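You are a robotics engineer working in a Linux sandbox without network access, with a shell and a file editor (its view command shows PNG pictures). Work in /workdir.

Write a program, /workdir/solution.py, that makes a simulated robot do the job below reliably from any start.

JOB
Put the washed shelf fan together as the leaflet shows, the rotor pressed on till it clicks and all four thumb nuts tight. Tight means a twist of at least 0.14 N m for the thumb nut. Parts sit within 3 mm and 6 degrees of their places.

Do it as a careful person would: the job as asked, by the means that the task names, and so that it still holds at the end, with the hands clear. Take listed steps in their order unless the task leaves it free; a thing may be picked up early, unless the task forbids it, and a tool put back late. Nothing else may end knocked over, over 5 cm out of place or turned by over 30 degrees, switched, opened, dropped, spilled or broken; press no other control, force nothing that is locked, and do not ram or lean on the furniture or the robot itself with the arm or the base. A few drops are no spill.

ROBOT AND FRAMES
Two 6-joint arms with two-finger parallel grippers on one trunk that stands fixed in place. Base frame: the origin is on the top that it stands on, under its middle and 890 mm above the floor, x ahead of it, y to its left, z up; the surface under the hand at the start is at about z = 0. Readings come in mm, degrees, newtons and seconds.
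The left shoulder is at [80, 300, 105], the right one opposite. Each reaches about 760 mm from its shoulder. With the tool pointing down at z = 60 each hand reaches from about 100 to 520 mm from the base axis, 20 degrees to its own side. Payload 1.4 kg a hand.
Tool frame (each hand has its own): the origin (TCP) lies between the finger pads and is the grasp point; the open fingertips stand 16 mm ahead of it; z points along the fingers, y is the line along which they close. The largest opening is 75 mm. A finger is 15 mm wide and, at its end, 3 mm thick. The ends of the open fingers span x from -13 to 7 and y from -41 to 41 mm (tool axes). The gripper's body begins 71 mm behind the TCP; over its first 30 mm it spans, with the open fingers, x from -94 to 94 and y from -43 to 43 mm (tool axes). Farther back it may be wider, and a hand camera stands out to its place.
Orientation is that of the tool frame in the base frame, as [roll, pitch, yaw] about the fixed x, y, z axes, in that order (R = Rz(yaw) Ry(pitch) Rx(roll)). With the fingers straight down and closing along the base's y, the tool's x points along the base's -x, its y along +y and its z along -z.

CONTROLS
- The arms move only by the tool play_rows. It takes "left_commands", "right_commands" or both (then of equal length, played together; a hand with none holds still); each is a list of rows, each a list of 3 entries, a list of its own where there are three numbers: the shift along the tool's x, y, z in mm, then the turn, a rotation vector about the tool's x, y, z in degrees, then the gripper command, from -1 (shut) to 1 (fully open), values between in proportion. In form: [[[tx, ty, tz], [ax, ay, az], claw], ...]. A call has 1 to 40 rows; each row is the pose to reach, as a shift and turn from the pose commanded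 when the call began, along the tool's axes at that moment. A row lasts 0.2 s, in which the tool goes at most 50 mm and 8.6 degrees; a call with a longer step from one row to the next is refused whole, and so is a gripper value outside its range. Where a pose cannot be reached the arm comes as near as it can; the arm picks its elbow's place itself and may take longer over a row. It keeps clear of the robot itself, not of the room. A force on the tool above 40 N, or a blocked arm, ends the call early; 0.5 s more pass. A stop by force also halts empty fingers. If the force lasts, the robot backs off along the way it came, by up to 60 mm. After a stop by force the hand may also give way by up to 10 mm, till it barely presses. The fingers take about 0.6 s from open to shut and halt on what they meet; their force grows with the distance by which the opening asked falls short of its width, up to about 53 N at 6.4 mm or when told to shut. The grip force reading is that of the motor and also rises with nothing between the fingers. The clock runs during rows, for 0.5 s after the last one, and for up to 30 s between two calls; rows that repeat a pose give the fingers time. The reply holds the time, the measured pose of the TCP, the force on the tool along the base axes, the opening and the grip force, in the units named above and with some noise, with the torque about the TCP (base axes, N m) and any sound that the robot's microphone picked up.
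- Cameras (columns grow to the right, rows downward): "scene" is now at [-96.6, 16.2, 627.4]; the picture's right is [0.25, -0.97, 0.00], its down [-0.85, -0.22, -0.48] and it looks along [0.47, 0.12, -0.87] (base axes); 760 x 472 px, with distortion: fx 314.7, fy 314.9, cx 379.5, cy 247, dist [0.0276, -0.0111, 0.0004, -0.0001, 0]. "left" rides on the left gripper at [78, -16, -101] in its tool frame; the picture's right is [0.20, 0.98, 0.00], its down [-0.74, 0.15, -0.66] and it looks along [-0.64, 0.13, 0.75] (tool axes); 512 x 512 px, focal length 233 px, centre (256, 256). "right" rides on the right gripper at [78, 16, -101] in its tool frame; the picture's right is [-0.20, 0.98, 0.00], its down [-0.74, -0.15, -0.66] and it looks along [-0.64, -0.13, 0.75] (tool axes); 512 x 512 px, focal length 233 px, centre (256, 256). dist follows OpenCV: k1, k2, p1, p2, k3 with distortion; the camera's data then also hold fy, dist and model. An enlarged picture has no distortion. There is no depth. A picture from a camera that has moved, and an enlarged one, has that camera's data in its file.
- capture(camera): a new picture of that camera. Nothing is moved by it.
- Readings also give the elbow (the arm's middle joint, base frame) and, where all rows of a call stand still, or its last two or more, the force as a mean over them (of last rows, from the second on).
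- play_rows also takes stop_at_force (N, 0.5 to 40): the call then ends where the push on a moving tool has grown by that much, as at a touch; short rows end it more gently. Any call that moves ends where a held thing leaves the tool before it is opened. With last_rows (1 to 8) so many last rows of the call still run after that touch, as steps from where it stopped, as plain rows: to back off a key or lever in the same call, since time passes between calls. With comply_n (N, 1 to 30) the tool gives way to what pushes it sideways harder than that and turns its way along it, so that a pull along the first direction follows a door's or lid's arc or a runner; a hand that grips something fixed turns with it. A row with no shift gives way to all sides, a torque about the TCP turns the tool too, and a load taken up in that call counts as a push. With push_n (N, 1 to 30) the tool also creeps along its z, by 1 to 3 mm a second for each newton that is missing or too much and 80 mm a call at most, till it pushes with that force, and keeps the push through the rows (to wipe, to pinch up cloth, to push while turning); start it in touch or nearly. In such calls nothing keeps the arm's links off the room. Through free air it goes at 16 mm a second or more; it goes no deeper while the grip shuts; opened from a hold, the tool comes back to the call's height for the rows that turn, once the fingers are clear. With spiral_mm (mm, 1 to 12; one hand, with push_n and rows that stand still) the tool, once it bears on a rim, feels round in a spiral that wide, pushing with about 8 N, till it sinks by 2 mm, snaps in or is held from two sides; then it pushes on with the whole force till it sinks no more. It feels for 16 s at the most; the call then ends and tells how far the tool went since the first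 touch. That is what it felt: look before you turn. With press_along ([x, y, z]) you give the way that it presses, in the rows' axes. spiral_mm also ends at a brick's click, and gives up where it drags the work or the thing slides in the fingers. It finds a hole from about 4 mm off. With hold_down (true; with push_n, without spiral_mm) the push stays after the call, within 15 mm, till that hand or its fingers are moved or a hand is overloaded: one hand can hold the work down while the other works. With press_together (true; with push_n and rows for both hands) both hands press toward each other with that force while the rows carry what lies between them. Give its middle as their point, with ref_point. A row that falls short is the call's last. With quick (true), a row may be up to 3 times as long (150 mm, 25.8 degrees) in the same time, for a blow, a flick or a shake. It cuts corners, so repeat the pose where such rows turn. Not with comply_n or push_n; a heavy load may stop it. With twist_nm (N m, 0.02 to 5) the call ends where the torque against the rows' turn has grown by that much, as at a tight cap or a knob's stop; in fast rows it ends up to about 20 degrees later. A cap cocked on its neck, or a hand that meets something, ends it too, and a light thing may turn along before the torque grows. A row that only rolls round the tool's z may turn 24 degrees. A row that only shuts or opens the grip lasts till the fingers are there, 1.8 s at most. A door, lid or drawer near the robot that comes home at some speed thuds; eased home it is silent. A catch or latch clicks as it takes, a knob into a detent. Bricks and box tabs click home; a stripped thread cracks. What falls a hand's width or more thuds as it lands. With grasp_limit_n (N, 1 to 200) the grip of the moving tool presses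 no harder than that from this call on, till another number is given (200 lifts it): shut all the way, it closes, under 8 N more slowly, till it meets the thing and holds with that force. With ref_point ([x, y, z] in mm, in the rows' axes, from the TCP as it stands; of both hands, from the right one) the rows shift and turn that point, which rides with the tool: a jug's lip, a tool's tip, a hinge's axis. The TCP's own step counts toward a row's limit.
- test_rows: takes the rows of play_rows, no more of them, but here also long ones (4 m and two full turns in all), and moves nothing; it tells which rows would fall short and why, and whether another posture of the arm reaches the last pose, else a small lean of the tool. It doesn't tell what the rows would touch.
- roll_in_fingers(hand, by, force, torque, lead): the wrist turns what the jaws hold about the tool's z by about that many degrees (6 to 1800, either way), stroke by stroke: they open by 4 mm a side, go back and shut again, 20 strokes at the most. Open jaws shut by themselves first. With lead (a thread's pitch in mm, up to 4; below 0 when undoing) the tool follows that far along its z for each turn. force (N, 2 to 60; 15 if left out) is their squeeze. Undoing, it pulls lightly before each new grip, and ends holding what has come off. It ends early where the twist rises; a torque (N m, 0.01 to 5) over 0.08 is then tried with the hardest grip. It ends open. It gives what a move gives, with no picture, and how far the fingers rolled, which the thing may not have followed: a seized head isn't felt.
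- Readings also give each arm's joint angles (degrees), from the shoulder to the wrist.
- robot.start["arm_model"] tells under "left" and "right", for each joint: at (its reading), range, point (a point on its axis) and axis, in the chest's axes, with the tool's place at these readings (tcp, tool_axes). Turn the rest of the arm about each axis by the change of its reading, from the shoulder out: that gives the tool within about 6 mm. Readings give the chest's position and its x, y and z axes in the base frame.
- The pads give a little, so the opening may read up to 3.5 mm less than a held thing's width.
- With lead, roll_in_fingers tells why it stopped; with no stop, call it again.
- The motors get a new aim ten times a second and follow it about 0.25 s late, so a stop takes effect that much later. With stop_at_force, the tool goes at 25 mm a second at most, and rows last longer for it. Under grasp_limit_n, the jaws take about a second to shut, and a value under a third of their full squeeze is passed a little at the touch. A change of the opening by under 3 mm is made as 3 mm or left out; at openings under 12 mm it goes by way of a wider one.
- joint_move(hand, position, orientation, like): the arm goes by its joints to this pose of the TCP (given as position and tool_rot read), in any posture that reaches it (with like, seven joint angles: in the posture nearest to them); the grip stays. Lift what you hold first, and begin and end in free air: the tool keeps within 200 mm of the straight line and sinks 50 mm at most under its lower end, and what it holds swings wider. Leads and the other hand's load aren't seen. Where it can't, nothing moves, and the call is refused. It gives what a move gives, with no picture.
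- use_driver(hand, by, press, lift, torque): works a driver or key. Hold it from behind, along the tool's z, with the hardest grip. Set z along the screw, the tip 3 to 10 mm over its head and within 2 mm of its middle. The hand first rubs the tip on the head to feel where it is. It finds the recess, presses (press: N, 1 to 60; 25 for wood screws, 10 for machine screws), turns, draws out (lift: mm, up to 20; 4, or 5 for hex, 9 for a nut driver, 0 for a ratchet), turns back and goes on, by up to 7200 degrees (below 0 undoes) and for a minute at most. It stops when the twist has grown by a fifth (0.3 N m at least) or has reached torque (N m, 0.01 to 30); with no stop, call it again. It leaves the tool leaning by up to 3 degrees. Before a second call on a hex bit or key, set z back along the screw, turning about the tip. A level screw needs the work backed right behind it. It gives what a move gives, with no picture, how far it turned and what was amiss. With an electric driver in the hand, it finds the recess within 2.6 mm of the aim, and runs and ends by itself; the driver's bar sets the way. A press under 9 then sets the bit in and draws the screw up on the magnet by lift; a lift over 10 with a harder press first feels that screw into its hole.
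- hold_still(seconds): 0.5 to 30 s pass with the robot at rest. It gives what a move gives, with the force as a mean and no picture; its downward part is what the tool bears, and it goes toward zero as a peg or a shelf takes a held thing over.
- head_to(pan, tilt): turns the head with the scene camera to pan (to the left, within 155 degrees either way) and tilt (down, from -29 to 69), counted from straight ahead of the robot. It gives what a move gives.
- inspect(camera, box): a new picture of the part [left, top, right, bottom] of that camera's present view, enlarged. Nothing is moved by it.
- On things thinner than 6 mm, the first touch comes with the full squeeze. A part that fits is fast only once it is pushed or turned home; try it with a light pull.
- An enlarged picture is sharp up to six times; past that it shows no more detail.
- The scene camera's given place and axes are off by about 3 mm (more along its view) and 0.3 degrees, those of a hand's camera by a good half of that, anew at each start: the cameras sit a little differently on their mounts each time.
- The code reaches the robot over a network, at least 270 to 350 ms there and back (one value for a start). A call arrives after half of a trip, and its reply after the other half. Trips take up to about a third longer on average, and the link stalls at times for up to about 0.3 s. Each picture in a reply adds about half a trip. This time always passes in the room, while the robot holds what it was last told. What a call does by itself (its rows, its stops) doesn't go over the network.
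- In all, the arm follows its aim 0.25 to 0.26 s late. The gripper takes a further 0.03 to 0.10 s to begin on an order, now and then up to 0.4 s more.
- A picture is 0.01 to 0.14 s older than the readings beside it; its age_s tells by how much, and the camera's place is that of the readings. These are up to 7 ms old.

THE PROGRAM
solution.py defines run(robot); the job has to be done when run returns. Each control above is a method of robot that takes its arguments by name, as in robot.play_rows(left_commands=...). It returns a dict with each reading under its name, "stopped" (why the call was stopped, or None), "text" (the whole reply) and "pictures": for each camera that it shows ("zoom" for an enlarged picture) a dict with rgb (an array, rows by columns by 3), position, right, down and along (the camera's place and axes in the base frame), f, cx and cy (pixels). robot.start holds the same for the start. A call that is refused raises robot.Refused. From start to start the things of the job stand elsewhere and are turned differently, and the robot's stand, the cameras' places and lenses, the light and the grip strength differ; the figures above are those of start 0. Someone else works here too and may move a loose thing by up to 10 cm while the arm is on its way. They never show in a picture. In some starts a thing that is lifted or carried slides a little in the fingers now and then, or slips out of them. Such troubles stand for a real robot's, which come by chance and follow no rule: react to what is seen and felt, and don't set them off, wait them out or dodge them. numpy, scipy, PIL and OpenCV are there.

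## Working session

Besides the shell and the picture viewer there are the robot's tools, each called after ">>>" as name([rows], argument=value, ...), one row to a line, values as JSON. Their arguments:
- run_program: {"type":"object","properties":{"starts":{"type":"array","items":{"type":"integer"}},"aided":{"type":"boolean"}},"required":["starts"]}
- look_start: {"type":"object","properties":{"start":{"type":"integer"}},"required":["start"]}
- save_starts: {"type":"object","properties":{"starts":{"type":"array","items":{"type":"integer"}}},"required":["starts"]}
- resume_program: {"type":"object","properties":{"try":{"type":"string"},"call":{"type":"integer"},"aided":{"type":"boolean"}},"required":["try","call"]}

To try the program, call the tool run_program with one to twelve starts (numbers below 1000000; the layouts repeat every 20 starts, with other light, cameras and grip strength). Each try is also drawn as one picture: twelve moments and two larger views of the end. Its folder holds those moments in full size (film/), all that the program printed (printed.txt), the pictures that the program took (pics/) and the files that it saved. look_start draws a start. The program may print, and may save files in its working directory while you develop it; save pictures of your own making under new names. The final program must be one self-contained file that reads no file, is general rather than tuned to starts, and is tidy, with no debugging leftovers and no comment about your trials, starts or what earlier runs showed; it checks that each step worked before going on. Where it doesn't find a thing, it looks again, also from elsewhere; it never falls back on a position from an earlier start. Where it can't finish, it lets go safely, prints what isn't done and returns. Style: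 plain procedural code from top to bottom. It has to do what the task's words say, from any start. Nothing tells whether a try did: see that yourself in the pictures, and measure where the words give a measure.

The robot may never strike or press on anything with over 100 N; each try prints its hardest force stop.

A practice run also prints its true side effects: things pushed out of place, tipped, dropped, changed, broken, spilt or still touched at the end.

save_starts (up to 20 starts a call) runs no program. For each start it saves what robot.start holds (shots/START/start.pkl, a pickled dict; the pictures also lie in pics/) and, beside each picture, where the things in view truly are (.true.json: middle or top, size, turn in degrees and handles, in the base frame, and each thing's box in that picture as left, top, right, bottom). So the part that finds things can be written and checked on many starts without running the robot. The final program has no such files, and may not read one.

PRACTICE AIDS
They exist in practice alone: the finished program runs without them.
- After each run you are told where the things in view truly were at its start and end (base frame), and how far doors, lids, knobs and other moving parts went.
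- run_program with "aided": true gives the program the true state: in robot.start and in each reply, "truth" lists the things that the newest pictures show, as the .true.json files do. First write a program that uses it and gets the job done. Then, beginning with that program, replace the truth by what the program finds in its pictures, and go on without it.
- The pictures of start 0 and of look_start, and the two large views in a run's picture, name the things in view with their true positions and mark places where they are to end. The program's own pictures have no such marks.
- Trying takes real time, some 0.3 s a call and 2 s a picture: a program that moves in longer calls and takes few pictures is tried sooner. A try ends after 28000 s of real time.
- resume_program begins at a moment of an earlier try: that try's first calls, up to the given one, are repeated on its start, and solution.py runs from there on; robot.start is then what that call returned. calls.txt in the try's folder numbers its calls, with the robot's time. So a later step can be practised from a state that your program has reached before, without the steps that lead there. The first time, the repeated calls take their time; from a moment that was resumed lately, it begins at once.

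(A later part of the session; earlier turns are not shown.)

```bash
cd /workdir; ls; ls dev; wc -l dev/p[0-9]*_*.py; cat dev/mk.sh; cat dev/p1_geom.py dev/p2_shapes.py
```

```text
__pycache__
ckpt
dev
mont.py
pics
runs
shots
solution.py
start0
__pycache__
calib.py
dbg.py
devlog.py
kin.py
lib.py
mk.sh
p1_geom.py
p2_shapes.py
p3_fit.py
p4_arm.py
p5_look.py
p6_plan.py
p7_hand.py
p8_survey.py
sv.py
t1.py
t10.py
t11.py
t12.py
t13.py
t14.py
t15.py
t16.py
t17.py
t2.py
t3.py
t4.py
t5.py
t6.py
t7.py
t8.py
t9.py
vis0.py
   69 dev/p1_geom.py
  194 dev/p2_shapes.py
  178 dev/p3_fit.py
  210 dev/p4_arm.py
   70 dev/p5_look.py
  146 dev/p6_plan.py
   96 dev/p7_hand.py
  141 dev/p8_survey.py
 1104 total
cd /workdir/dev; cat p[0-9]*_*.py > lib.py
from types import SimpleNamespace

import cv2
import numpy as np
from scipy.spatial.transform import Rotation

X, Y, Z = np.eye(3)

# ---------------------------------------------------------------- poses (4 x 4, mm and degrees)


def unit(v):
    return v / np.maximum(np.linalg.norm(v, axis=-1, keepdims=True), 1e-9)


def rot(vector):
    return cv2.Rodrigues(np.radians(np.asarray(vector, float)))[0]


def rotvec(matrix):
    return Rotation.from_matrix(matrix[:3, :3]).as_rotvec(degrees=True)


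def frame(position=(0, 0, 0), rotation=np.eye(3)):
    pose = np.eye(4)
    pose[:3, :3], pose[:3, 3] = rotation, position
    return pose


def inv(pose):
    return frame(-pose[:3, :3].T @ pose[:3, 3], pose[:3, :3].T)


def apply(pose, points):
    return np.asarray(points, float) @ pose[:3, :3].T + pose[:3, 3]


def twist(step):
    return frame(step[:3], rot(step[3:]))


def untwist(pose):
    return np.r_[pose[:3, 3], rotvec(pose)]


def shifted(pose, by):
    return frame(by) @ pose


def heading(vector):
    return np.degrees(np.arctan2(vector[1], vector[0]))


def angle(a, b):
    return np.degrees(np.arccos(np.clip(unit(a) @ unit(b), -1, 1)))


def wrap(degrees, period=360):
    return (degrees + period / 2) % period - period / 2


def polar(radius, degrees, z=0.0):
    return np.array([radius * np.cos(np.radians(degrees)), radius * np.sin(np.radians(degrees)), z])


def turn_onto(a, b):
    """The smallest rotation that lays direction a on direction b."""
    return rot(unit(np.cross(a, b)) * angle(a, b))

# ---------------------------------------------------------------- the parts' shapes
# A part's frame has its origin in the middle of its underside, z up. An edge point is a row of:
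# place, tangent, outward direction, tone (how the inside differs from the outside), and the
# normals of the two faces that meet there.

ANY, DARK, LIGHT, BLUE, BRASS = range(5)
D = dict(a=60., zt=38., bore=56.9, n=68.9, nz=12., ly0=-18.1, ly1=42.1, lz0=14.9, lz1=33.9, disc=21., dz=4.5, sr=2.5,
         fa=59.85, fz=10.8, fb=10.3, fr=53.95, fw=2., fh=3.25, gk=15.8, gb=1.05, gz=14.55, ge=7.5, gh=3.2, gt=2., gr0=21.3, gr1=55.3, gwz=3., gw=.74, gs=1., gsz=1.,
         hub=21., nr=10.46, nh=2.72, nc=6.05, nch=.9, nf=9.53, nk=3.65,
         Ar=54., Aa=17.3, Az=19.5, Br=54., Bz=11.9, Cr=54., Ca=-17.2, Cz=4.4, Dr=36.8, Da=10.6, Dz=19.5, Er=36.8, Ea=-24.3, Ez=4.4, Fa=5.3, Fz=19.5, Ga=-29.9, Gz=4.4)


def edge_rows(places, tangents, face_a, face_b, tone, outward=None):
    face_a, face_b = np.asarray(face_a, float), np.asarray(face_b, float)
    outward = face_a + face_b if outward is None else outward
    columns = np.broadcast_arrays(places, tangents, outward, face_a, face_b)
    return np.column_stack(list(columns) + [np.full(len(places), tone)])


def line(a, b, face_a, face_b, tone, step=3.0, outward=None):
    a, b = np.asarray(a, float), np.asarray(b, float)
    count = max(2, int(np.linalg.norm(b - a) / step))
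    along = (np.arange(count) + 0.5)[:, None] / count
    return edge_rows(a + along * (b - a), unit(b - a), face_a, face_b, tone, outward)


def rim(centre, radius, up, tone, step=3.0, hole=False):
    """The edge between a cylinder's wall and its top (up = 1) or bottom (up = -1)."""
    turns = np.linspace(0, 2 * np.pi, max(12, int(2 * np.pi * radius / step)), endpoint=False)
    radial = np.column_stack([np.cos(turns), np.sin(turns), 0 * turns])
    return edge_rows(np.asarray(centre) + radius * radial, np.cross(Z, radial),
                     -radial if hole else radial, up * Z, tone)


def ring(centre, radius, tone, step):
    """A level circle that shows all round."""
    rows = rim(centre, radius, 1, tone, step)
    return edge_rows(rows[:, :3], rows[:, 3:6], Z, -Z, tone, rows[:, 9:12])


def flanks(centre, radius, top, eye, tone, step=1.5):
    """The two outlines of an upright cylinder as seen from eye."""
    centre = np.asarray(centre, float)
    toward = eye - centre
    spread = np.degrees(np.arccos(min(1.0, radius / max(np.hypot(*toward[:2]), 1e-6))))
    rows = []
    for side in (-1, 1):
        out = polar(1, heading(toward) + side * spread)
        foot = centre + radius * out
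        rows.append(line(foot, [foot[0], foot[1], top], unit(toward), -unit(toward), tone, step, out))
    return np.vstack(rows)


def repeated(rows, count):
    rows = np.vstack(rows)
    copies = []
    for k in range(count):
        copy = rows.copy()
        copy[:, :15] = (rows[:, :15].reshape(-1, 3) @ rot(Z * 360 * k / count).T).reshape(-1, 15)
        copies.append(copy)
    return np.vstack(copies)


def studs():
    return [np.array([x, y, 0.0]) for x in (-52.5, 52.5) for y in (-52.5, 52.5)]


def nest_edges(eye):
    n, nz = D['n'], D['nz']
    return repeated([line([n, -n, nz], [n, n, nz], X, Z, BLUE, 4), line([n, -n, 0], [n, n, 0], X, -Z, BLUE, 4)], 4)


def housing_edges(eye):
    a, zt, n, nz = D['a'], D['zt'], D['n'], D['nz']
    y0, y1, z0, z1 = D['ly0'], D['ly1'], D['lz0'], D['lz1']
    label = [line([-a, y0, z], [-a, y1, z], -X, X, LIGHT, 3, out) for z, out in ((z0, -Z), (z1, Z))]
    label += [line([-a, y, z0], [-a, y, z1], -X, X, LIGHT, 3, out) for y, out in ((y0, -Y), (y1, Y))]
    side = [line([a, -48, zt], [a, 48, zt], X, Z, DARK)]
    return np.vstack([repeated(side, 4), rim([0, 0, zt], D['bore'], 1, DARK, hole=True),
                      rim([0, 0, 0], D['bore'], -1, DARK, hole=True),
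                      rim([0, 0, D['dz']], D['disc'], 1, DARK), rim([0, 0, 0], D['disc'], -1, DARK)]
                     + label + [flanks(s + Z * (zt + 1), D['sr'], 61, eye, ANY, 3) for s in studs()])


def housing_solid(p):
    square, radius, z = np.abs(p[..., :2]).max(-1), np.hypot(p[..., 0], p[..., 1]), p[..., 2]
    return (((square < 60) & (radius > 56.5) & (z < 38)) | ((square > 60) & (square < 68.5) & (z < 12))
            | ((radius < 15) & (z < 22)))


def rotor_edges(eye):
    d = D
    outline = [polar(22, d['Fa'], d['Fz']), polar(d['Dr'], d['Da'], d['Dz']), polar(d['Ar'], d['Aa'], d['Az']), polar(d['Br'], 0, d['Bz']),
               polar(d['Cr'], d['Ca'], d['Cz']), polar(d['Er'], d['Ea'], d['Ez']), polar(22, d['Ga'], d['Gz'])]
    middle = np.mean(outline, axis=0)
    vane = [line(a, b, Z, -Z, ANY, 3, unit((a + b) / 2 - middle)) for a, b in zip(outline, outline[1:])]
    return np.vstack([repeated(vane, 7), rim([0, 0, 29.3], D['hub'], 1, ANY, 2), flanks([0, 0, 20], D['hub'], 29, eye, ANY)])


def rotor_solid(p):
    return (np.hypot(p[..., 0], p[..., 1]) < 21) & (p[..., 2] > 0) & (p[..., 2] < 29.5)


def rotor_sweep(p):
    return rotor_solid(p) | ((np.hypot(p[..., 0], p[..., 1]) < 54) & (p[..., 2] > 6) & (p[..., 2] < 18))


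def filter_edges(eye):
    a, z, r, w = D['fa'], D['fz'], D['fr'], D['fw']
    quarter = [line([a, -a, z], [a, a, z], X, Z, BLUE), line([a, -a, 0], [a, a, 0], X, -Z, BLUE),
               line([4, w, D['fb']], [r - 3, w, D['fb']], Y, Z, BLUE), line([4, -w, D['fb']], [r - 3, -w, D['fb']], -Y, Z, BLUE),
               rim([52.5, 52.5, z], D['fh'], 1, LIGHT, 1.5, hole=True)]
    holes = quarter[-1]
    holes[:, 9:12] = -Z
    return np.vstack([repeated(quarter, 4), rim([0, 0, z], r, 1, BLUE, hole=True)])


def filter_solid(p):
    return (np.abs(p[..., :2]).max(-1) < 60.3) & (p[..., 2] > 0) & (p[..., 2] < D['fz'] - .3)


def guard_edges(eye):
    d = D
    corner = np.array([52.5, 52.5, d['gt']])
    eyelet = [rim(corner, d['ge'], 1, ANY, 1.5), rim(corner, d['gh'], 1, ANY, 1.2, hole=True)]
    rows = [repeated(eyelet, 4), rim([0, 0, d['gz'] - .5], d['gk'], 1, DARK, 1.5), rim([0, 0, d['gb']], d['gk'], -1, DARK, 1.5),
            flanks([0, 0, 2], d['gk'], 13, eye, DARK)]
    wires = [rim([0, 0, d['gwz']], r, 1, ANY, 9) for r in np.linspace(d['gr0'], d['gr1'], 6)[2:]]
    wires.append(repeated([line(polar(18, 45, d['gsz']), polar(65, 45, d['gsz']), Z, Z, ANY, 5)], 4))
    wires = np.vstack(wires)
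    toward = unit(eye - wires[:, :3])
    across = unit(np.cross(wires[:, 3:6], toward))
    for side in (-1, 1):
        rows.append(edge_rows(wires[:, :3] + side * d['gw'] * across, wires[:, 3:6], toward, -toward, ANY, side * across))
    return np.vstack(rows)


def guard_solid(p):
    return (np.hypot(p[..., 0], p[..., 1]) < 15.5) & (p[..., 2] > 1) & (p[..., 2] < 14)


def nut_edges(eye):
    r, c = D['nr'], D['nch']
    rows = [rim([0, 0, 15 - c], r, 1, BRASS, 1.2), rim([0, 0, 4 + c], r, -1, BRASS, 1.2), flanks([0, 0, 5], r, 14, eye, BRASS, 1.2),
            flanks([0, 0, 0], D['nc'], 4, eye, ANY, 1.2)]
    if eye[2] > 25:
        rows += [ring(Z * 15, D['nf'], ANY, 2.0), ring(Z * 15, D['nh'], DARK, 0.6)]
    if eye[2] < -10:
        collar = np.vstack([ring(Z * z, D['nc'], ANY, 1.0) for z in (0, 4)])
        rows += [ring(Z * 4, D['nf'], ANY, 2.0), ring(Z * 0, D['nk'], ANY, 0.8), collar[collar[:, 6:9] @ unit(eye) > 0.1]]
    if unit(eye)[2] > -0.7:
        rows.append(rim([0, 0, 0], D['nc'], -1, ANY, 1.2))
    return np.vstack(rows)


def nut_solid(p):
    radius, z = np.hypot(p[..., 0], p[..., 1]), p[..., 2]
    return (z > 0.2) & (z < 14.5) & (radius > 3) & (radius < np.where(z > 4.5, 10.0, 5.7))


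FINGER = np.array([[5.96, 17.94, -36.87], [5.78, 7.5, -11.69], [5.69, 2.65, 15.43],
                   [5.05, 0.32, 16.04], [-6.14, 0.18, 15.76], [-29.14, 0.55, -11.93]])


def finger_edges(eye):
    """The finger on the +y side, its pad in the plane y = 0."""
    faces = [(X, Y), (X, Y), (X, Z), (-Y, Z), (-Y, unit(Z * 0.6 - X))]
    return np.vstack([line(a, b, *two, DARK, 1.5) for a, b, two in zip(FINGER, FINGER[1:], faces)])


def finger_solid(p):
    x, y, back = p[..., 0], p[..., 1], 16 - p[..., 2]
    return ((back > 0) & (back < 80) & (x < 5.8) & (x > -6 - 0.83 * back)
            & (y > 0.3) & (y < np.maximum(2.5 + 0.18 * back, 0.41 * back - 4)))


def fingers(width):
    """Where the two fingers are in the tool's frame; the second is the mirror image of the first."""
    return [("finger", frame(Y * side * width / 2, np.diag([1.0, side, 1.0]))) for side in (1, -1)]


def hand_solid(width):
    """What the hand hides from its own camera, with a margin."""
    def solid(p):
        x, y, back = p[..., 0], np.abs(p[..., 1]) - width / 2, 17 - p[..., 2]
        finger = (x < 7) & (x > -7 - 0.83 * back) & (y > -1) & (y < np.maximum(3.5 + 0.18 * back, 0.41 * back - 3))
        return (back > 0) & (finger | ((back > 68) & (x < 10) & (y < 30)))
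    return solid


EDGES = dict(nest=nest_edges, finger=finger_edges, housing=housing_edges, rotor=rotor_edges, filter=filter_edges, guard=guard_edges, nut=nut_edges)
SOLID = dict(nest=housing_solid, finger=finger_solid, housing=housing_solid, rotor=rotor_solid, filter=filter_solid, guard=guard_solid, nut=nut_solid)
HIDES = dict(SOLID, rotor=rotor_sweep)
```

```bash
cd /workdir; cat dev/p3_fit.py dev/p4_arm.py
```

```text
# ---------------------------------------------------------------- fitting shapes to pictures


def make_view(picture):
    """A picture with its camera's pose, in the form that the fitting works on."""
    axes = np.column_stack([picture["right"], picture["down"], picture["along"]])
    rgb = np.asarray(picture["rgb"], np.float32)
    return dict(rgb=rgb, pose=frame(picture["position"], Rotation.from_matrix(axes).as_matrix()),
                f=picture["f"], centre=np.array([picture["cx"], picture["cy"]]) - 0.5,
                size=np.array(rgb.shape[1::-1]))


def project(view, points):
    local = apply(inv(view["pose"]), points)
    return local[..., :2] / np.maximum(local[..., 2:], 1.0) * view["f"] + view["centre"]


def on_level(view, pixel, z):
    """The point at height z that shows at this pixel."""
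    eye = view["pose"][:3, 3]
    ray = view["pose"][:3, :3] @ np.r_[(np.asarray(pixel) - view["centre"]) / view["f"], 1]
    return eye + ray * (z - eye[2]) / min(ray[2], -0.05)


def hidden(points, eye, solid, pose=np.eye(4)):
    reach = np.r_[1.5:12:1.5, 12:170:3.0][:, None]
    return solid(apply(inv(pose), points[:, None] + unit(eye - points)[:, None] * reach)).any(1)


def outline(view, kind, pose, covers=()):
    """The edge points of a part that show as outlines in this view, in the part's frame."""
    eye = apply(inv(pose), view["pose"][:3, 3])
    rows = EDGES[kind](eye)
    toward = unit(eye - rows[:, :3])
    facing = np.column_stack([np.sum(toward * rows[:, 9:12], 1), np.sum(toward * rows[:, 12:15], 1)])
    rows = rows[(facing.max(1) > 0.03) & (facing.min(1) < 0)]
    pixels = project(view, apply(pose, rows[:, :3]))
    rows = rows[np.all((pixels > 4) & (pixels < view["size"] - 5), 1)]
    points = rows[:, :3] + 0.4 * unit(rows[:, 6:9])
    covered = hidden(points, eye, SOLID[kind])
    for solid, where in covers:
        covered |= hidden(points, eye, solid, inv(pose) @ where)
    return rows[~covered]


def group_outline(view, targets, pose, covers):
    """The outline of several parts, each given as (kind, pose within the group), in the group's frame."""
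    rows = []
    for kind, place in targets:
        others = [(SOLID[k], pose @ p) for k, p in targets if k != kind]
        part = outline(view, kind, pose @ place, list(covers) + others)
        part[:, :3] = apply(place, part[:, :3])
        part[:, 3:9] = (part[:, 3:9].reshape(-1, 3) @ place[:3, :3].T).reshape(-1, 6)
        rows.append(part)
    return np.vstack(rows)


def edge_normals(view, pose, rows):
    """Where edge points fall in the picture, their outward normals there, and pixels per mm."""
    points = apply(pose, rows[:, :3])
    pixels = project(view, points)
    along = unit(project(view, apply(pose, rows[:, :3] + 0.1 * rows[:, 3:6])) - pixels)
    normals = along[:, ::-1] * [1, -1]
    outward = project(view, apply(pose, rows[:, :3] + 0.1 * rows[:, 6:9])) - pixels
    normals *= np.where(np.sum(normals * outward, 1) < 0, -1, 1)[:, None]
    return pixels, normals, view["f"] / np.maximum((points - view["pose"][:3, 3]) @ view["pose"][:3, 2], 20)


def step_strength(inner, outer, tone):
    """How strongly the step from the inner to the outer colour is of the expected kind."""
    level = (inner + outer).mean(-1) / 2 + 30
    lighter = (outer - inner).mean(-1) / level
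    warmth = [(c[..., 0] - c[..., 2]) / (c[..., 0] + c[..., 2] + 30) for c in (inner, outer)]
    size = np.linalg.norm(outer - inner, axis=-1) / 1.7 / level + np.abs(warmth[1] - warmth[0])
    agrees = np.select([tone == DARK, tone == LIGHT, tone == BLUE, tone == BRASS],
                       [lighter, -lighter, warmth[1] - warmth[0], warmth[0] - warmth[1]], size)
    return np.minimum(size, 3 * np.maximum(agrees, 0))


def find_edges(view, pixels, normals, tone, reach):
    """The three best steps across each edge point, as offsets along the normal, with strengths."""
    pitch = max(1.0, reach / 14)
    image = view["rgb"] if pitch < 1.5 else cv2.GaussianBlur(view["rgb"], (0, 0), pitch / 2)
    half = int(reach / pitch) + 3
    offsets = np.arange(-half, half + 1) * pitch
    profile = 0
    for slide in (-1.5, 0, 1.5):
        at = pixels[:, None] + normals[:, None] * offsets[:, None] + (normals[:, None, ::-1] * [1, -1]) * slide * pitch
        at = at.astype(np.float32)
        profile = profile + cv2.remap(image, at[..., 0], at[..., 1], cv2.INTER_LINEAR, borderMode=cv2.BORDER_REPLICATE) / 3
    strength = step_strength(profile[:, :-2], profile[:, 2:], tone[:, None])
    before, here, after = strength[:, :-2], strength[:, 1:-1], strength[:, 2:]
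    peaks = np.where((here >= before) & (here > after), here, 0)
    best = np.argsort(-peaks, 1)[:, :3]
    before, here, after, peaks = (np.take_along_axis(v, best, 1) for v in (before, here, after, peaks))
    between = np.clip((before - after) / (2 * (before - 2 * here + after) - 1e-9), -0.5, 0.5)
    return offsets[2:-2][best] + between * pitch, peaks


def fit(view, targets, pose, reaches=(4, 2, 1), slack=(10, 10, 10, 5, 5, 10), covers=()):
    """Move a rigid group of parts, each given as (kind, pose within the group), from pose onto its
    outlines. reaches are the search widths in mm, slack is how far the first pose may be off.
    Returns the pose and the share of the outline that was found in place."""
    first, share = pose, 0.0
    stiffness = 1 / np.square(slack)
    for reach in reaches:
        rows = group_outline(view, targets, pose, covers)
        if len(rows) < 15:
            return pose, 0.0
        pixels, normals, scale = edge_normals(view, pose, rows)
        offsets, strengths = find_edges(view, pixels, normals, rows[:, 15], max(2.0, reach * np.median(scale)))
        trust = np.clip((strengths - 0.03) / 0.12, 0, 1) * np.sqrt(strengths / (strengths[:, :1] + 1e-9))
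        finest = np.maximum(0.2, 0.5 / scale)
        for shrink in (0.8, 0.6, 0.45, 0.35, 0.25, 0.25):
            now = project(view, apply(pose, rows[:, :3]))
            gaps = (offsets - np.sum((now - pixels) * normals, 1)[:, None]) / scale[:, None]
            width = np.maximum(reach * shrink, finest)
            weights = trust / (1 + (gaps / width[:, None]) ** 2) ** 2
            choice = weights.argmax(1)[:, None]
            gap, weight = (np.take_along_axis(v, choice, 1)[:, 0] for v in (gaps, weights))
            slopes = np.column_stack([
                np.sum((project(view, apply(pose @ twist(0.01 * e), rows[:, :3])) - now) * normals, 1) / scale / 0.01
                for e in np.eye(6)])
            weight = weight / (2.5 * width) ** 2
            normal = slopes.T @ (slopes * weight[:, None]) + np.diag(stiffness)
            pull = slopes.T @ (weight * gap) - stiffness * untwist(inv(first) @ pose)
            pose = pose @ twist(np.linalg.solve(normal, pull))
        share = float(np.mean(((np.abs(gaps) < 2 * finest[:, None]) * trust).max(1)))
        view["last"] = (rows, gaps, weights)
    return pose, share


def edge_maps(view, shrink, tones):
    """For each tone and each of 16 directions, where a reduced picture has such an edge."""
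    image = cv2.GaussianBlur(cv2.resize(view["rgb"], None, fx=shrink, fy=shrink, interpolation=cv2.INTER_AREA), (0, 0), 0.6)
    maps = {}
    steps = [[cv2.warpAffine(image, np.float32([[1, 0, s * d[0]], [0, 1, s * d[1]]]), image.shape[1::-1],
                             borderMode=cv2.BORDER_REPLICATE) for s in (1, -1)]
             for d in (polar(1, 22.5 * k) for k in range(16))]
    plain = [step_strength(*steps[k], np.array(ANY)) for k in range(8)]
    for tone in tones:
        for k in range(16):
            strength = plain[k % 8] if tone == ANY else step_strength(*steps[k], np.array(tone))
            clear = np.maximum(strength - 1.5 * plain[(k + 4) % 8], 0) / (strength + 0.08)
            maps[tone, k] = cv2.dilate(clear.astype(np.float32), np.ones((2, 2)))
    return maps


def search(view, targets, guesses, radius, grain=1.5, covers=(), keep=3):
    """Slide each guessed pose over the picture by up to radius (mm). Returns the best poses."""
    scale = view["f"] / max(apply(inv(view["pose"]), guesses[0][:3, 3])[2], 30)
    shrink = min(1.0, 1 / (grain * scale))
    span = int(radius * scale * shrink) + 1
    maps, found = None, []
    for pose in guesses:
        rows = group_outline(view, targets, pose, covers)
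        if len(rows) < 15:
            continue
        pixels, normals, _ = edge_normals(view, pose, rows)
        if maps is None:
            tones = np.unique(np.vstack([EDGES[kind](Z * 100) for kind, _ in targets])[:, 15]).astype(int)
            maps = {key: np.pad(m, span + 1) for key, m in edge_maps(view, shrink, tones).items()}
        cells = np.round((pixels + 0.5) * shrink).astype(int) + 1
        bins = np.round(np.degrees(np.arctan2(normals[:, 1], normals[:, 0])) / 22.5).astype(int) % 16
        score = sum(maps[int(tone), k][v:v + 2 * span + 1, u:u + 2 * span + 1]
                    for (u, v), k, tone in zip(cells, bins, rows[:, 15])) / (len(rows) + 20)
        for v, u in np.argwhere((score == cv2.dilate(score, np.ones((7, 7)))) & (score > 0.7 * score.max())):
            pixel = project(view, pose[:3, 3]) + (np.array([u, v]) - span) / shrink
            found.append((score[v, u], frame(on_level(view, pixel, pose[2, 3]), pose[:3, :3])))
    return [pose for _, pose in sorted(found, key=lambda item: -item[0])[:keep]]


def locate(view, targets, guesses, radius, grain=1.5, covers=(), slack=(10, 10, 10, 5, 5, 10), keep=3):
    """The best fit to be had near any of the guessed poses, and its share."""
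    fits = [fit(view, targets, pose, grain * np.array([3, 2, 1.2, 0.7, 0.5]), slack, covers)
            for pose in search(view, targets, guesses, radius, grain, covers, keep)]
    return max(fits, key=lambda item: item[1], default=(guesses[0], 0.0))

# ---------------------------------------------------------------- the arms
# arm.q is what the motors read, arm.lag how far the command lies beyond that (friction, load),
# and arm.bias + arm.gap how far the real joints lie from the reading (offsets, backlash).

JOINTS = [0, 1, 3, 4, 5, 6]
FRICTION = np.array([0.23, 0.65, 0.25, 0.17, 0.22, 0.2])
BACKLASH = np.array([0.17, 0, 0, 0, 0, 0])
LIMIT_MARGIN = np.array([2, 2, 18, 2, 2, 2.0])


class Mishap(Exception):
    """A step didn't go as it should."""


def reading_pose(reply, hand):
    turn = Rotation.from_euler("xyz", reply[hand + "_tool_rot"], degrees=True).as_matrix()
    return frame(reply[hand + "_position"], turn)


def make_arm(robot, hand):
    start = robot.start
    model, chest = start["arm_model"][hand], np.array(start["chest position"])
    arm = SimpleNamespace(
        robot=robot, hand=hand, at=np.array(model["at"])[JOINTS], limits=np.array(model["range"])[JOINTS],
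        points=np.array(model["point"])[JOINTS] + chest, axes=unit(np.array(model["axis"])[JOINTS]),
        rest=frame(model["tcp"] + chest, Rotation.from_matrix(np.transpose(model["tool_axes"])).as_matrix()),
        bias=np.zeros(6), gap=np.zeros(6), lag=np.zeros(6), claw=1.0, held=None, parked=False, mount_share=0.55)
    arm.q = arm.at
    arm.first_view = make_view(start["pictures"][hand])
    arm.mount = arm.given_mount = inv(reading_pose(start, hand)) @ arm.first_view["pose"]
    take_reading(arm, start)
    return arm


def kinematics(arm, q):
    """For rows of joint angles: the tool's poses and the Jacobians (per degree)."""
    q = np.atleast_2d(q)
    poses = np.tile(np.eye(4), (len(q), 1, 1))
    points, axes = np.empty((2, len(q), 6, 3))
    for i, (point, axis) in enumerate(zip(arm.points, arm.axes)):
        points[:, i], axes[:, i] = poses[:, :3, :3] @ point + poses[:, :3, 3], poses[:, :3, :3] @ axis
        link = np.tile(np.eye(4), (len(q), 1, 1))
        link[:, :3, :3] = Rotation.from_rotvec(np.outer(q[:, i] - arm.at[i], axis), degrees=True).as_matrix()
        link[:, :3, 3] = point - link[:, :3, :3] @ point
        poses = poses @ link
    poses = poses @ arm.rest
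    speeds = np.radians(np.cross(axes, poses[:, None, :3, 3] - points))
    return poses, np.concatenate([speeds, axes], 2).transpose(0, 2, 1)


def forward(arm, q):
    return kinematics(arm, q)[0][0]


def solve(arm, poses, q=None):
    """Joint angles for each of the poses, sought from q on, and whether they reach it."""
    poses = np.reshape(poses, (-1, 4, 4))
    if q is None:
        toward = poses[:, :3, 3] - arm.points[0]
        azimuth = np.degrees(np.arctan2(toward[:, 1], toward[:, 0]))
        facing = np.degrees(np.arctan2(-poses[:, 0, 1], poses[:, 1, 1]))
        q = np.tile([0, 20, 90, 60, 90, 0.0], (len(poses), 1))
        q[:, 0], q[:, 5] = azimuth * arm.axes[0, 2], wrap(facing - azimuth) * arm.axes[5, 2]
    q = np.array(np.broadcast_to(q, (len(poses), 6)), float)
    for _ in range(20):
        now, jacobians = kinematics(arm, q)
        turns = Rotation.from_matrix(poses[:, :3, :3] @ now[:, :3, :3].transpose(0, 2, 1)).as_rotvec(degrees=True)
        errors = np.hstack([poses[:, :3, 3] - now[:, :3, 3], turns])
        if np.abs(errors).max() < 0.005:
            break
        across = jacobians.transpose(0, 2, 1)
        steps = np.linalg.solve(across @ jacobians + 1e-3 * np.eye(6), across @ errors[..., None])[..., 0]
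        q += steps * np.minimum(1, 25 / (np.abs(steps).max(1, keepdims=True) + 1e-9))
    return q, np.abs(errors).max(1) < 0.1


def joint_room(arm, q):
    """How many degrees each joint is from the end of its usable range."""
    return np.minimum(q - arm.bias - arm.limits[:, 0], arm.limits[:, 1] - q + arm.bias) - LIMIT_MARGIN


def note_pose(arm, pose, seed):
    q = solve(arm, pose, seed)[0][0]
    arm.gap = np.clip(arm.gap - (q - arm.q), -BACKLASH, BACKLASH)
    arm.lag, arm.q = arm.lag - (q - arm.q), q


def take_reading(arm, reply):
    note_pose(arm, reading_pose(reply, arm.hand), np.array(reply[arm.hand + "_joint angles"])[JOINTS])
    arm.width = reply[arm.hand + "_width"]
    arm.force = np.array(reply[arm.hand + "_ft_force"])


def true_joints(arm):
    return arm.q + arm.bias + arm.gap


def tool(arm):
    return forward(arm, true_joints(arm))


def in_rows(arm, commands, pace):
    """The commands, with more put between those that lie farther apart than a row goes."""
    ends = np.array([arm.q + arm.lag] + list(commands))
    poses = kinematics(arm, ends)[0]
    rows = []
    for k in range(len(commands)):
        step = untwist(inv(poses[k]) @ poses[k + 1])
        count = int(max(np.linalg.norm(step[:3]) / 45, np.linalg.norm(step[3:]) / 8) / pace) + 1
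        rows += list(np.linspace(ends[k], ends[k + 1], count + 1)[1:])
    return rows


def play(arm, commands, **options):
    """Send joint commands as rows. Returns the last reply."""
    commands = in_rows(arm, commands, 3 if options.get("quick") else 1)
    for first in range(0, len(commands), 40):
        part = np.array(commands[first:first + 40])
        start = inv(forward(arm, arm.q + arm.lag))
        steps = [untwist(start @ pose) for pose in kinematics(arm, part)[0]]
        rows = [[step[:3].tolist(), step[3:].tolist(), arm.claw] for step in steps]
        reply = arm.robot.play_rows(**{arm.hand + "_commands": rows}, **options)
        take_reading(arm, reply)
        if "out of reach" in reply["text"]:
            reply["stopped"] = reply["stopped"] or "out of reach"
        if reply["stopped"]:
            arm.lag = np.zeros(6)
            break
        arm.lag = part[-1] - arm.q
    return reply


def set_claw(arm, opening):
    arm.claw = float(np.clip(opening / 37.5 - 1, -1, 1))


def follow(arm, path, free=True, opening=None, **options):
    """Lead the real joints along path, against friction and backlash; the fingers first go to the
    opening, if one is given. After a move in free air, part of what the joints fell short by is put
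    down to a standing load and allowed for."""
    held, way, commands = true_joints(arm), np.zeros(6), []
    if opening is not None:
        set_claw(arm, opening)
        commands.append(arm.q + arm.lag)
    for q in list(path) + [path[-1]]:
        moving = np.abs(q - held) > 0.06
        way, held = np.where(moving, np.sign(q - held), way), np.where(moving, q, held)
        commands.append(held - arm.bias + np.where(way, way * (FRICTION + BACKLASH), -arm.gap))
    reply = play(arm, commands, **options)
    if free and not reply["stopped"]:
        arm.lag = way * FRICTION + 0.6 * np.clip(arm.lag - way * FRICTION, -0.8, 0.8)
    return reply


def within_reach(arm, pose, q):
    """Joint angles for pose; where the arm can't take it, the fingers lean outward as far as needed."""
    across = np.cross(unit((pose[:3, 3] - arm.points[0]) * [1, 1, 0]), Z)
    for leans in ([0], range(1, 50)):
        found, reached = solve(arm, [frame(pose[:3, 3], rot(across * lean) @ pose[:3, :3]) for lean in leans], q)
        room = np.where(reached, np.minimum(joint_room(arm, found).min(1), 0), -np.inf)
        if room.max() == 0:
            break
    if not reached.any():
        raise Mishap("a place is out of reach")
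    return found[room.argmax()] - np.minimum(joint_room(arm, found[room.argmax()]), 0) * np.sign(
        arm.limits.mean(1) - found[room.argmax()])


def straight(arm, start, goal, q, step):
    """Joint angles along the straight way from pose start (at q) to pose goal."""
    shift, turn = goal[:3, 3] - start[:3, 3], rotvec(goal[:3, :3] @ start[:3, :3].T)
    count = int(max(np.linalg.norm(shift) / step, np.linalg.norm(turn) / 6)) + 1
    path = []
    for part in np.arange(1, count + 1) / count:
        q = within_reach(arm, frame(start[:3, 3] + part * shift, rot(part * turn) @ start[:3, :3]), q)
        path.append(q)
    return path


def swing(arm, start, goal):
    """Joint angles along the straight way in joint space, in steps that one row can make."""
    poses = kinematics(arm, np.linspace(start, goal, 9))[0]
    steps = np.array([untwist(inv(a) @ b) for a, b in zip(poses, poses[1:])])
    count = int(8 * max(np.linalg.norm(steps[:, :3], axis=1).max() / 40, np.linalg.norm(steps[:, 3:], axis=1).max() / 7)) + 1
    return list(np.linspace(start, goal, count + 1)[1:])


def move(arm, goal, step=10.0, **options):
    return follow(arm, straight(arm, tool(arm), goal, true_joints(arm), step), **options)


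def settle(arm, goal, within=0.7, tries=4):
    """Go to goal and correct till the readings agree with it."""
    for _ in range(tries):
        move(arm, goal)
        error = tool(arm)[:3, 3] - goal[:3, 3]
        print("      settle", error, rotvec(tool(arm) @ inv(goal)))
        if np.hypot(*error[:2]) < within and abs(error[2]) < max(1.2, within):
            break


def grip(arm, opening, **options):
    set_claw(arm, opening)
    return play(arm, [arm.q + arm.lag] * 2, **options)


def down(yaw, lean=0.0):
    """The tool pointing down and facing yaw, its fingers leaning forward by lean."""
    return rot(Z * yaw) @ rot(Y * (180 - lean))
```

```bash
cd /workdir; cat dev/p5_look.py dev/p6_plan.py
```

```text
# ---------------------------------------------------------------- looking with a hand's camera

HERE = np.eye(4)
RADIUS = dict(housing=100, rotor=56, filter=86, guard=83, nut=13)
HEIGHT = dict(housing=64, rotor=30, filter=11, guard=17, nut=15)
GRAIN = dict(housing=1.5, rotor=1.5, filter=1.5, guard=1.2, nut=0.6)


def bounds(kind, pose, extra=0.0):
    return apply(pose, [polar(RADIUS[kind] + extra, a, z) for a in range(0, 360, 45) for z in (0, HEIGHT[kind])])


def zoom_box(view, points, least):
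    """The box of the full picture that holds these points and has the picture's own shape."""
    pixels = np.clip(project(view, points), 0, view["size"])
    share = min(1.0, max(least, ((pixels.max(0) - pixels.min(0)) / view["size"]).max()))
    half = share * view["size"] / 2
    middle = np.clip((pixels.max(0) + pixels.min(0)) / 2, half, view["size"] - half)
    return np.round(np.r_[middle - half, middle + half]).astype(int).tolist()


def look(arm, points):
    """An enlarged picture of the hand's camera that shows these points."""
    lens = dict(arm.first_view, pose=tool(arm) @ arm.mount)
    view = make_view(arm.robot.inspect(camera=arm.hand, box=zoom_box(lens, points, 0.22))["pictures"]["zoom"])
    note_pose(arm, view["pose"] @ inv(arm.given_mount), arm.q)
    view["pose"] = tool(arm) @ arm.mount
    return view


def own_covers(arm):
    return [(hand_solid(arm.width), tool(arm))]


def built_covers(job):
    """What the housing and the parts on it hide."""
    return [(housing_solid, job.housing)] + [(HIDES[kind], job.housing @ place) for kind, place in job.done]


def find_mount(arm, view):
    """Correct the camera's place on the hand by where it sees the open fingers."""
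    view["pose"] = tool(arm) @ arm.given_mount
    pose, share = locate(view, fingers(arm.width), [tool(arm)], 6, 0.6, slack=(2, 2, 2, 0.1, 0.1, 0.1))
    if share > arm.mount_share:
        arm.mount, arm.mount_share = inv(pose) @ view["pose"], share


def anchor(job, arm, view, radius, covers=()):
    """Correct the arm's joint offsets by where its camera sees the housing and what is on it.
    The housing has play in its nest, so the nest only helps to find it."""
    covers = own_covers(arm) + job.covers + list(covers)
    pose, share = locate(view, job.built + [("nest", HERE)], [job.housing], radius, covers=covers, slack=(10, 10, 10, 3, 3, 3))
    if share < 0.5:
        return False
    pose = fit(view, job.built, pose, (1.5, 1, 0.7), (1.5, 1.5, 1, 0.4, 0.4, 1), covers)[0]
    q = true_joints(arm)
    arm.bias = arm.bias + solve(arm, job.housing @ inv(pose) @ tool(arm), q)[0][0] - q
    view["pose"] = tool(arm) @ arm.mount
    return True


def see_held(arm, view, radius, covers=()):
    """Measure how the held part sits in the fingers."""
    part = arm.held
    pose, share = locate(view, [(part.kind, HERE)], [tool(arm) @ part.in_hand], radius, GRAIN[part.kind],
                         own_covers(arm) + list(covers), slack=(3, 3, 3, 3, 3, 3))
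    if share > 0.45:
        part.in_hand = inv(tool(arm)) @ pose
    return share > 0.45

# ---------------------------------------------------------------- choosing grasps and ways

PINCH = np.array([0, 0, 11.0])
TIP_FLOOR = dict(rotor=21.5, filter=4.5, guard=6.0, nut=3.5)
GRIP_WIDTH = dict(rotor=42, filter=4, guard=31, nut=20)
OPENING = dict(rotor=60, filter=22, guard=48, nut=32)
SYMMETRY = dict(rotor=15, filter=90, guard=90, nut=15)
SEAT = dict(rotor=5.0, filter=38.0, guard=49.0, nut=51.0)
ENTRY = dict(rotor=38.0, filter=64.0, guard=64.0, nut=64.0)


def hand_points(opening):
    """Points on the hand's surface (tool frame), each with the room that it needs around it."""
    rows = []
    for back in (0, 5, 11, 18, 28, 40, 53, 66):
        thickness, far = max(2.6 + 0.18 * back, 0.41 * back - 4), -6 - 0.83 * back - 0.7 * max(0, back - 28)
        for x in np.linspace(far, 6, 2 + back // 14):
            rows += [[x, side * (opening / 2 + y), 16 - back, 1 + back / 12] for side in (-1, 1) for y in (0, thickness)]
    half = max(43, opening / 2 + 28)
    rows += [[x, y, z, 8] for x in (-94, -44, 6) for y in (-half, 0, half) for z in (-60, -101)]
    rows += [[78, y, -101, 26] for y in (-16, 16)] + [[-44, 0, z, 45] for z in (-130, -170)]
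    return np.array(rows)


def box_distance(points, half, top):
    outside = np.concatenate([np.abs(points[..., :2]) - half, points[..., 2:] - top], -1)
    return np.linalg.norm(np.maximum(outside, 0), axis=-1) + np.minimum(outside.max(-1), 0)


def post_distance(points, radius, top):
    outside = np.stack([np.hypot(points[..., 0], points[..., 1]) - radius, points[..., 2] - top], -1)
    return np.linalg.norm(np.maximum(outside, 0), axis=-1) + np.minimum(outside.max(-1), 0)


def leaflet_depth(points):
    """How far points (housing's frame) are behind the leaflet, which leans back from the board's far edge."""
    return (points[..., 0] - 160) * 0.81 - (points[..., 2] + 12) * 0.59


def room_around(job, points, ignore=None, housing=True):
    """How far each point is from the table, the board, the leaflet, the robot's feet and the parts."""
    local = apply(inv(job.housing), points)
    room = [local[..., 2] + 12, box_distance(local, np.array([160, 260]), 0),
            np.maximum(-leaflet_depth(local), np.abs(local[..., 1] - job.leaflet_y) - 210), post_distance(points, 60, 700)]
    room += [post_distance(points - arm.points[0] * [1, 1, 0], 65, 150) for arm in job.arms]
    if housing:
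        room += [box_distance(local, 69, 12), box_distance(local, 61, 67)]
    for part in job.loose:
        if part is not ignore:
            inside = apply(inv(part.pose), points)
            if part.kind in ("filter", "guard"):
                room.append(box_distance(inside, 61, HEIGHT[part.kind]))
            elif part.kind == "rotor":
                room.append(post_distance(inside, 55, 30))
            else:
                room.append(post_distance(points - apply(part.pose, Z * 8), 12, 10))
    return np.min(room, 0)


def pose_costs(job, arm, poses, opening, rise, ignore=None, housing=True):
    """How awkward each tool pose is, with the way straight up from it; inf where it won't do."""
    poses = np.array(poses)
    q, reached = solve(arm, poses)
    above, reached_above = solve(arm, frame(Z * rise) @ poses, q)
    spare = np.minimum(joint_room(arm, q), joint_room(arm, above))
    cost = np.sum(np.maximum(0, 1 - spare / [20, 20, 40, 14, 30, 25]) ** 2, 1) * 4 + (q[:, 5] / 120) ** 2
    hand = hand_points(opening)
    points = hand[:, :3] @ poses[:, :3, :3].transpose(0, 2, 1) + poses[:, None, :3, 3]
    room = (room_around(job, points, ignore, housing) - hand[:, 3]).min(1)
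    sideways = (room_around(job, points + Z * 8, ignore, housing) - hand[:, 3]).min(1)
    cost += 5 * np.maximum(0, 1 - sideways / 8) ** 2
    return np.where(reached & reached_above & (spare.min(1) > 1) & (room > 0), cost, np.inf)


def top_grasp(kind, yaw, lean):
    """The tool's pose, in the part's frame, that holds an upright part from above."""
    turn = down(yaw, lean)
    height = TIP_FLOOR[kind] + 5 * np.cos(np.radians(lean)) + 6 * abs(np.sin(np.radians(lean)))
    pinch = polar(-17 if kind == "filter" else 0, yaw, height)
    return frame(pinch - turn @ PINCH, turn)


def fitting_poses(job, kind, spot, in_hand):
    """The tool poses that put a part, held so, on its seat, for each way that it may be turned."""
    return [job.housing @ frame(spot + Z * SEAT[kind], rot(Z * yaw)) @ inv(in_hand) for yaw in range(0, 360, SYMMETRY[kind])]


def plan_direct(job, arm, part, spot, leans):
    """The best grasp by which this arm takes the part straight to its seat: (cost, grasp)."""
    kind = part.kind
    options = [(yaw, lean) for lean in leans for yaw in range(0, 360, 90 if kind == "filter" else 15)]
    grasps = np.array([top_grasp(kind, yaw, lean) for yaw, lean in options])
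    taking = pose_costs(job, arm, part.pose @ grasps, OPENING[kind], 15, part)
    seat = job.housing @ frame(spot + Z * SEAT[kind])
    fitting = pose_costs(job, arm, seat @ grasps, OPENING[kind], ENTRY[kind] - SEAT[kind] + 4, part, housing=False)
    yaws, leaning = np.array(options).T
    alike = (leaning[:, None] == leaning) & ((yaws[:, None] - yaws) % SYMMETRY[kind] == 0)
    costs = taking + np.where(alike, fitting, np.inf).min(1) + (leaning / 18) ** 2
    return costs.min(), grasps[costs.argmin()]


def load_points(arm):
    points = hand_points(arm.width)[:, :3]
    return points if arm.held is None else np.vstack([points, bounds(arm.held.kind, arm.held.in_hand)])


def raised(job, arm, pose, q):
    """The way straight up from pose till the hand and its load are above all that is on the board."""
    path, points = [], load_points(arm)
    for rise in range(15, 200, 15):
        if apply(forward(arm, q), points)[:, 2].min() > job.housing[2, 3] + 85:
            break
        q = within_reach(arm, shifted(pose, Z * rise), q)
        path.append(q)
    return path


def parking(arm, swivel):
    return np.array([swivel, -15, 65, 75, 90, 0])


def rise_path(job, arm):
    return [true_joints(arm)] + raised(job, arm, tool(arm), true_joints(arm))


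def travel(job, arm, goal):
    """Up, across and down to goal; the other arm is put out of the way first."""
    for other in job.arms:
        if other is not arm:
            park(job, other)
    q = within_reach(arm, goal, None)
    fall = ([q] + raised(job, arm, goal, q))[::-1]
    path = [true_joints(arm)] + swing(arm, true_joints(arm), parking(arm, fall[0][0])) if arm.parked else rise_path(job, arm)
    arm.parked = False
    across = np.array(swing(arm, path[-1], fall[0]))
    return follow(arm, path + list(across) + fall)


def park(job, arm):
    """Fold the arm up high, where it hides nothing and meets nothing."""
    if not arm.parked:
        path = rise_path(job, arm)
        path += swing(arm, path[-1], parking(arm, path[-1][0]))
        follow(arm, path + swing(arm, path[-1], parking(arm, 0)))
        arm.parked = True
```

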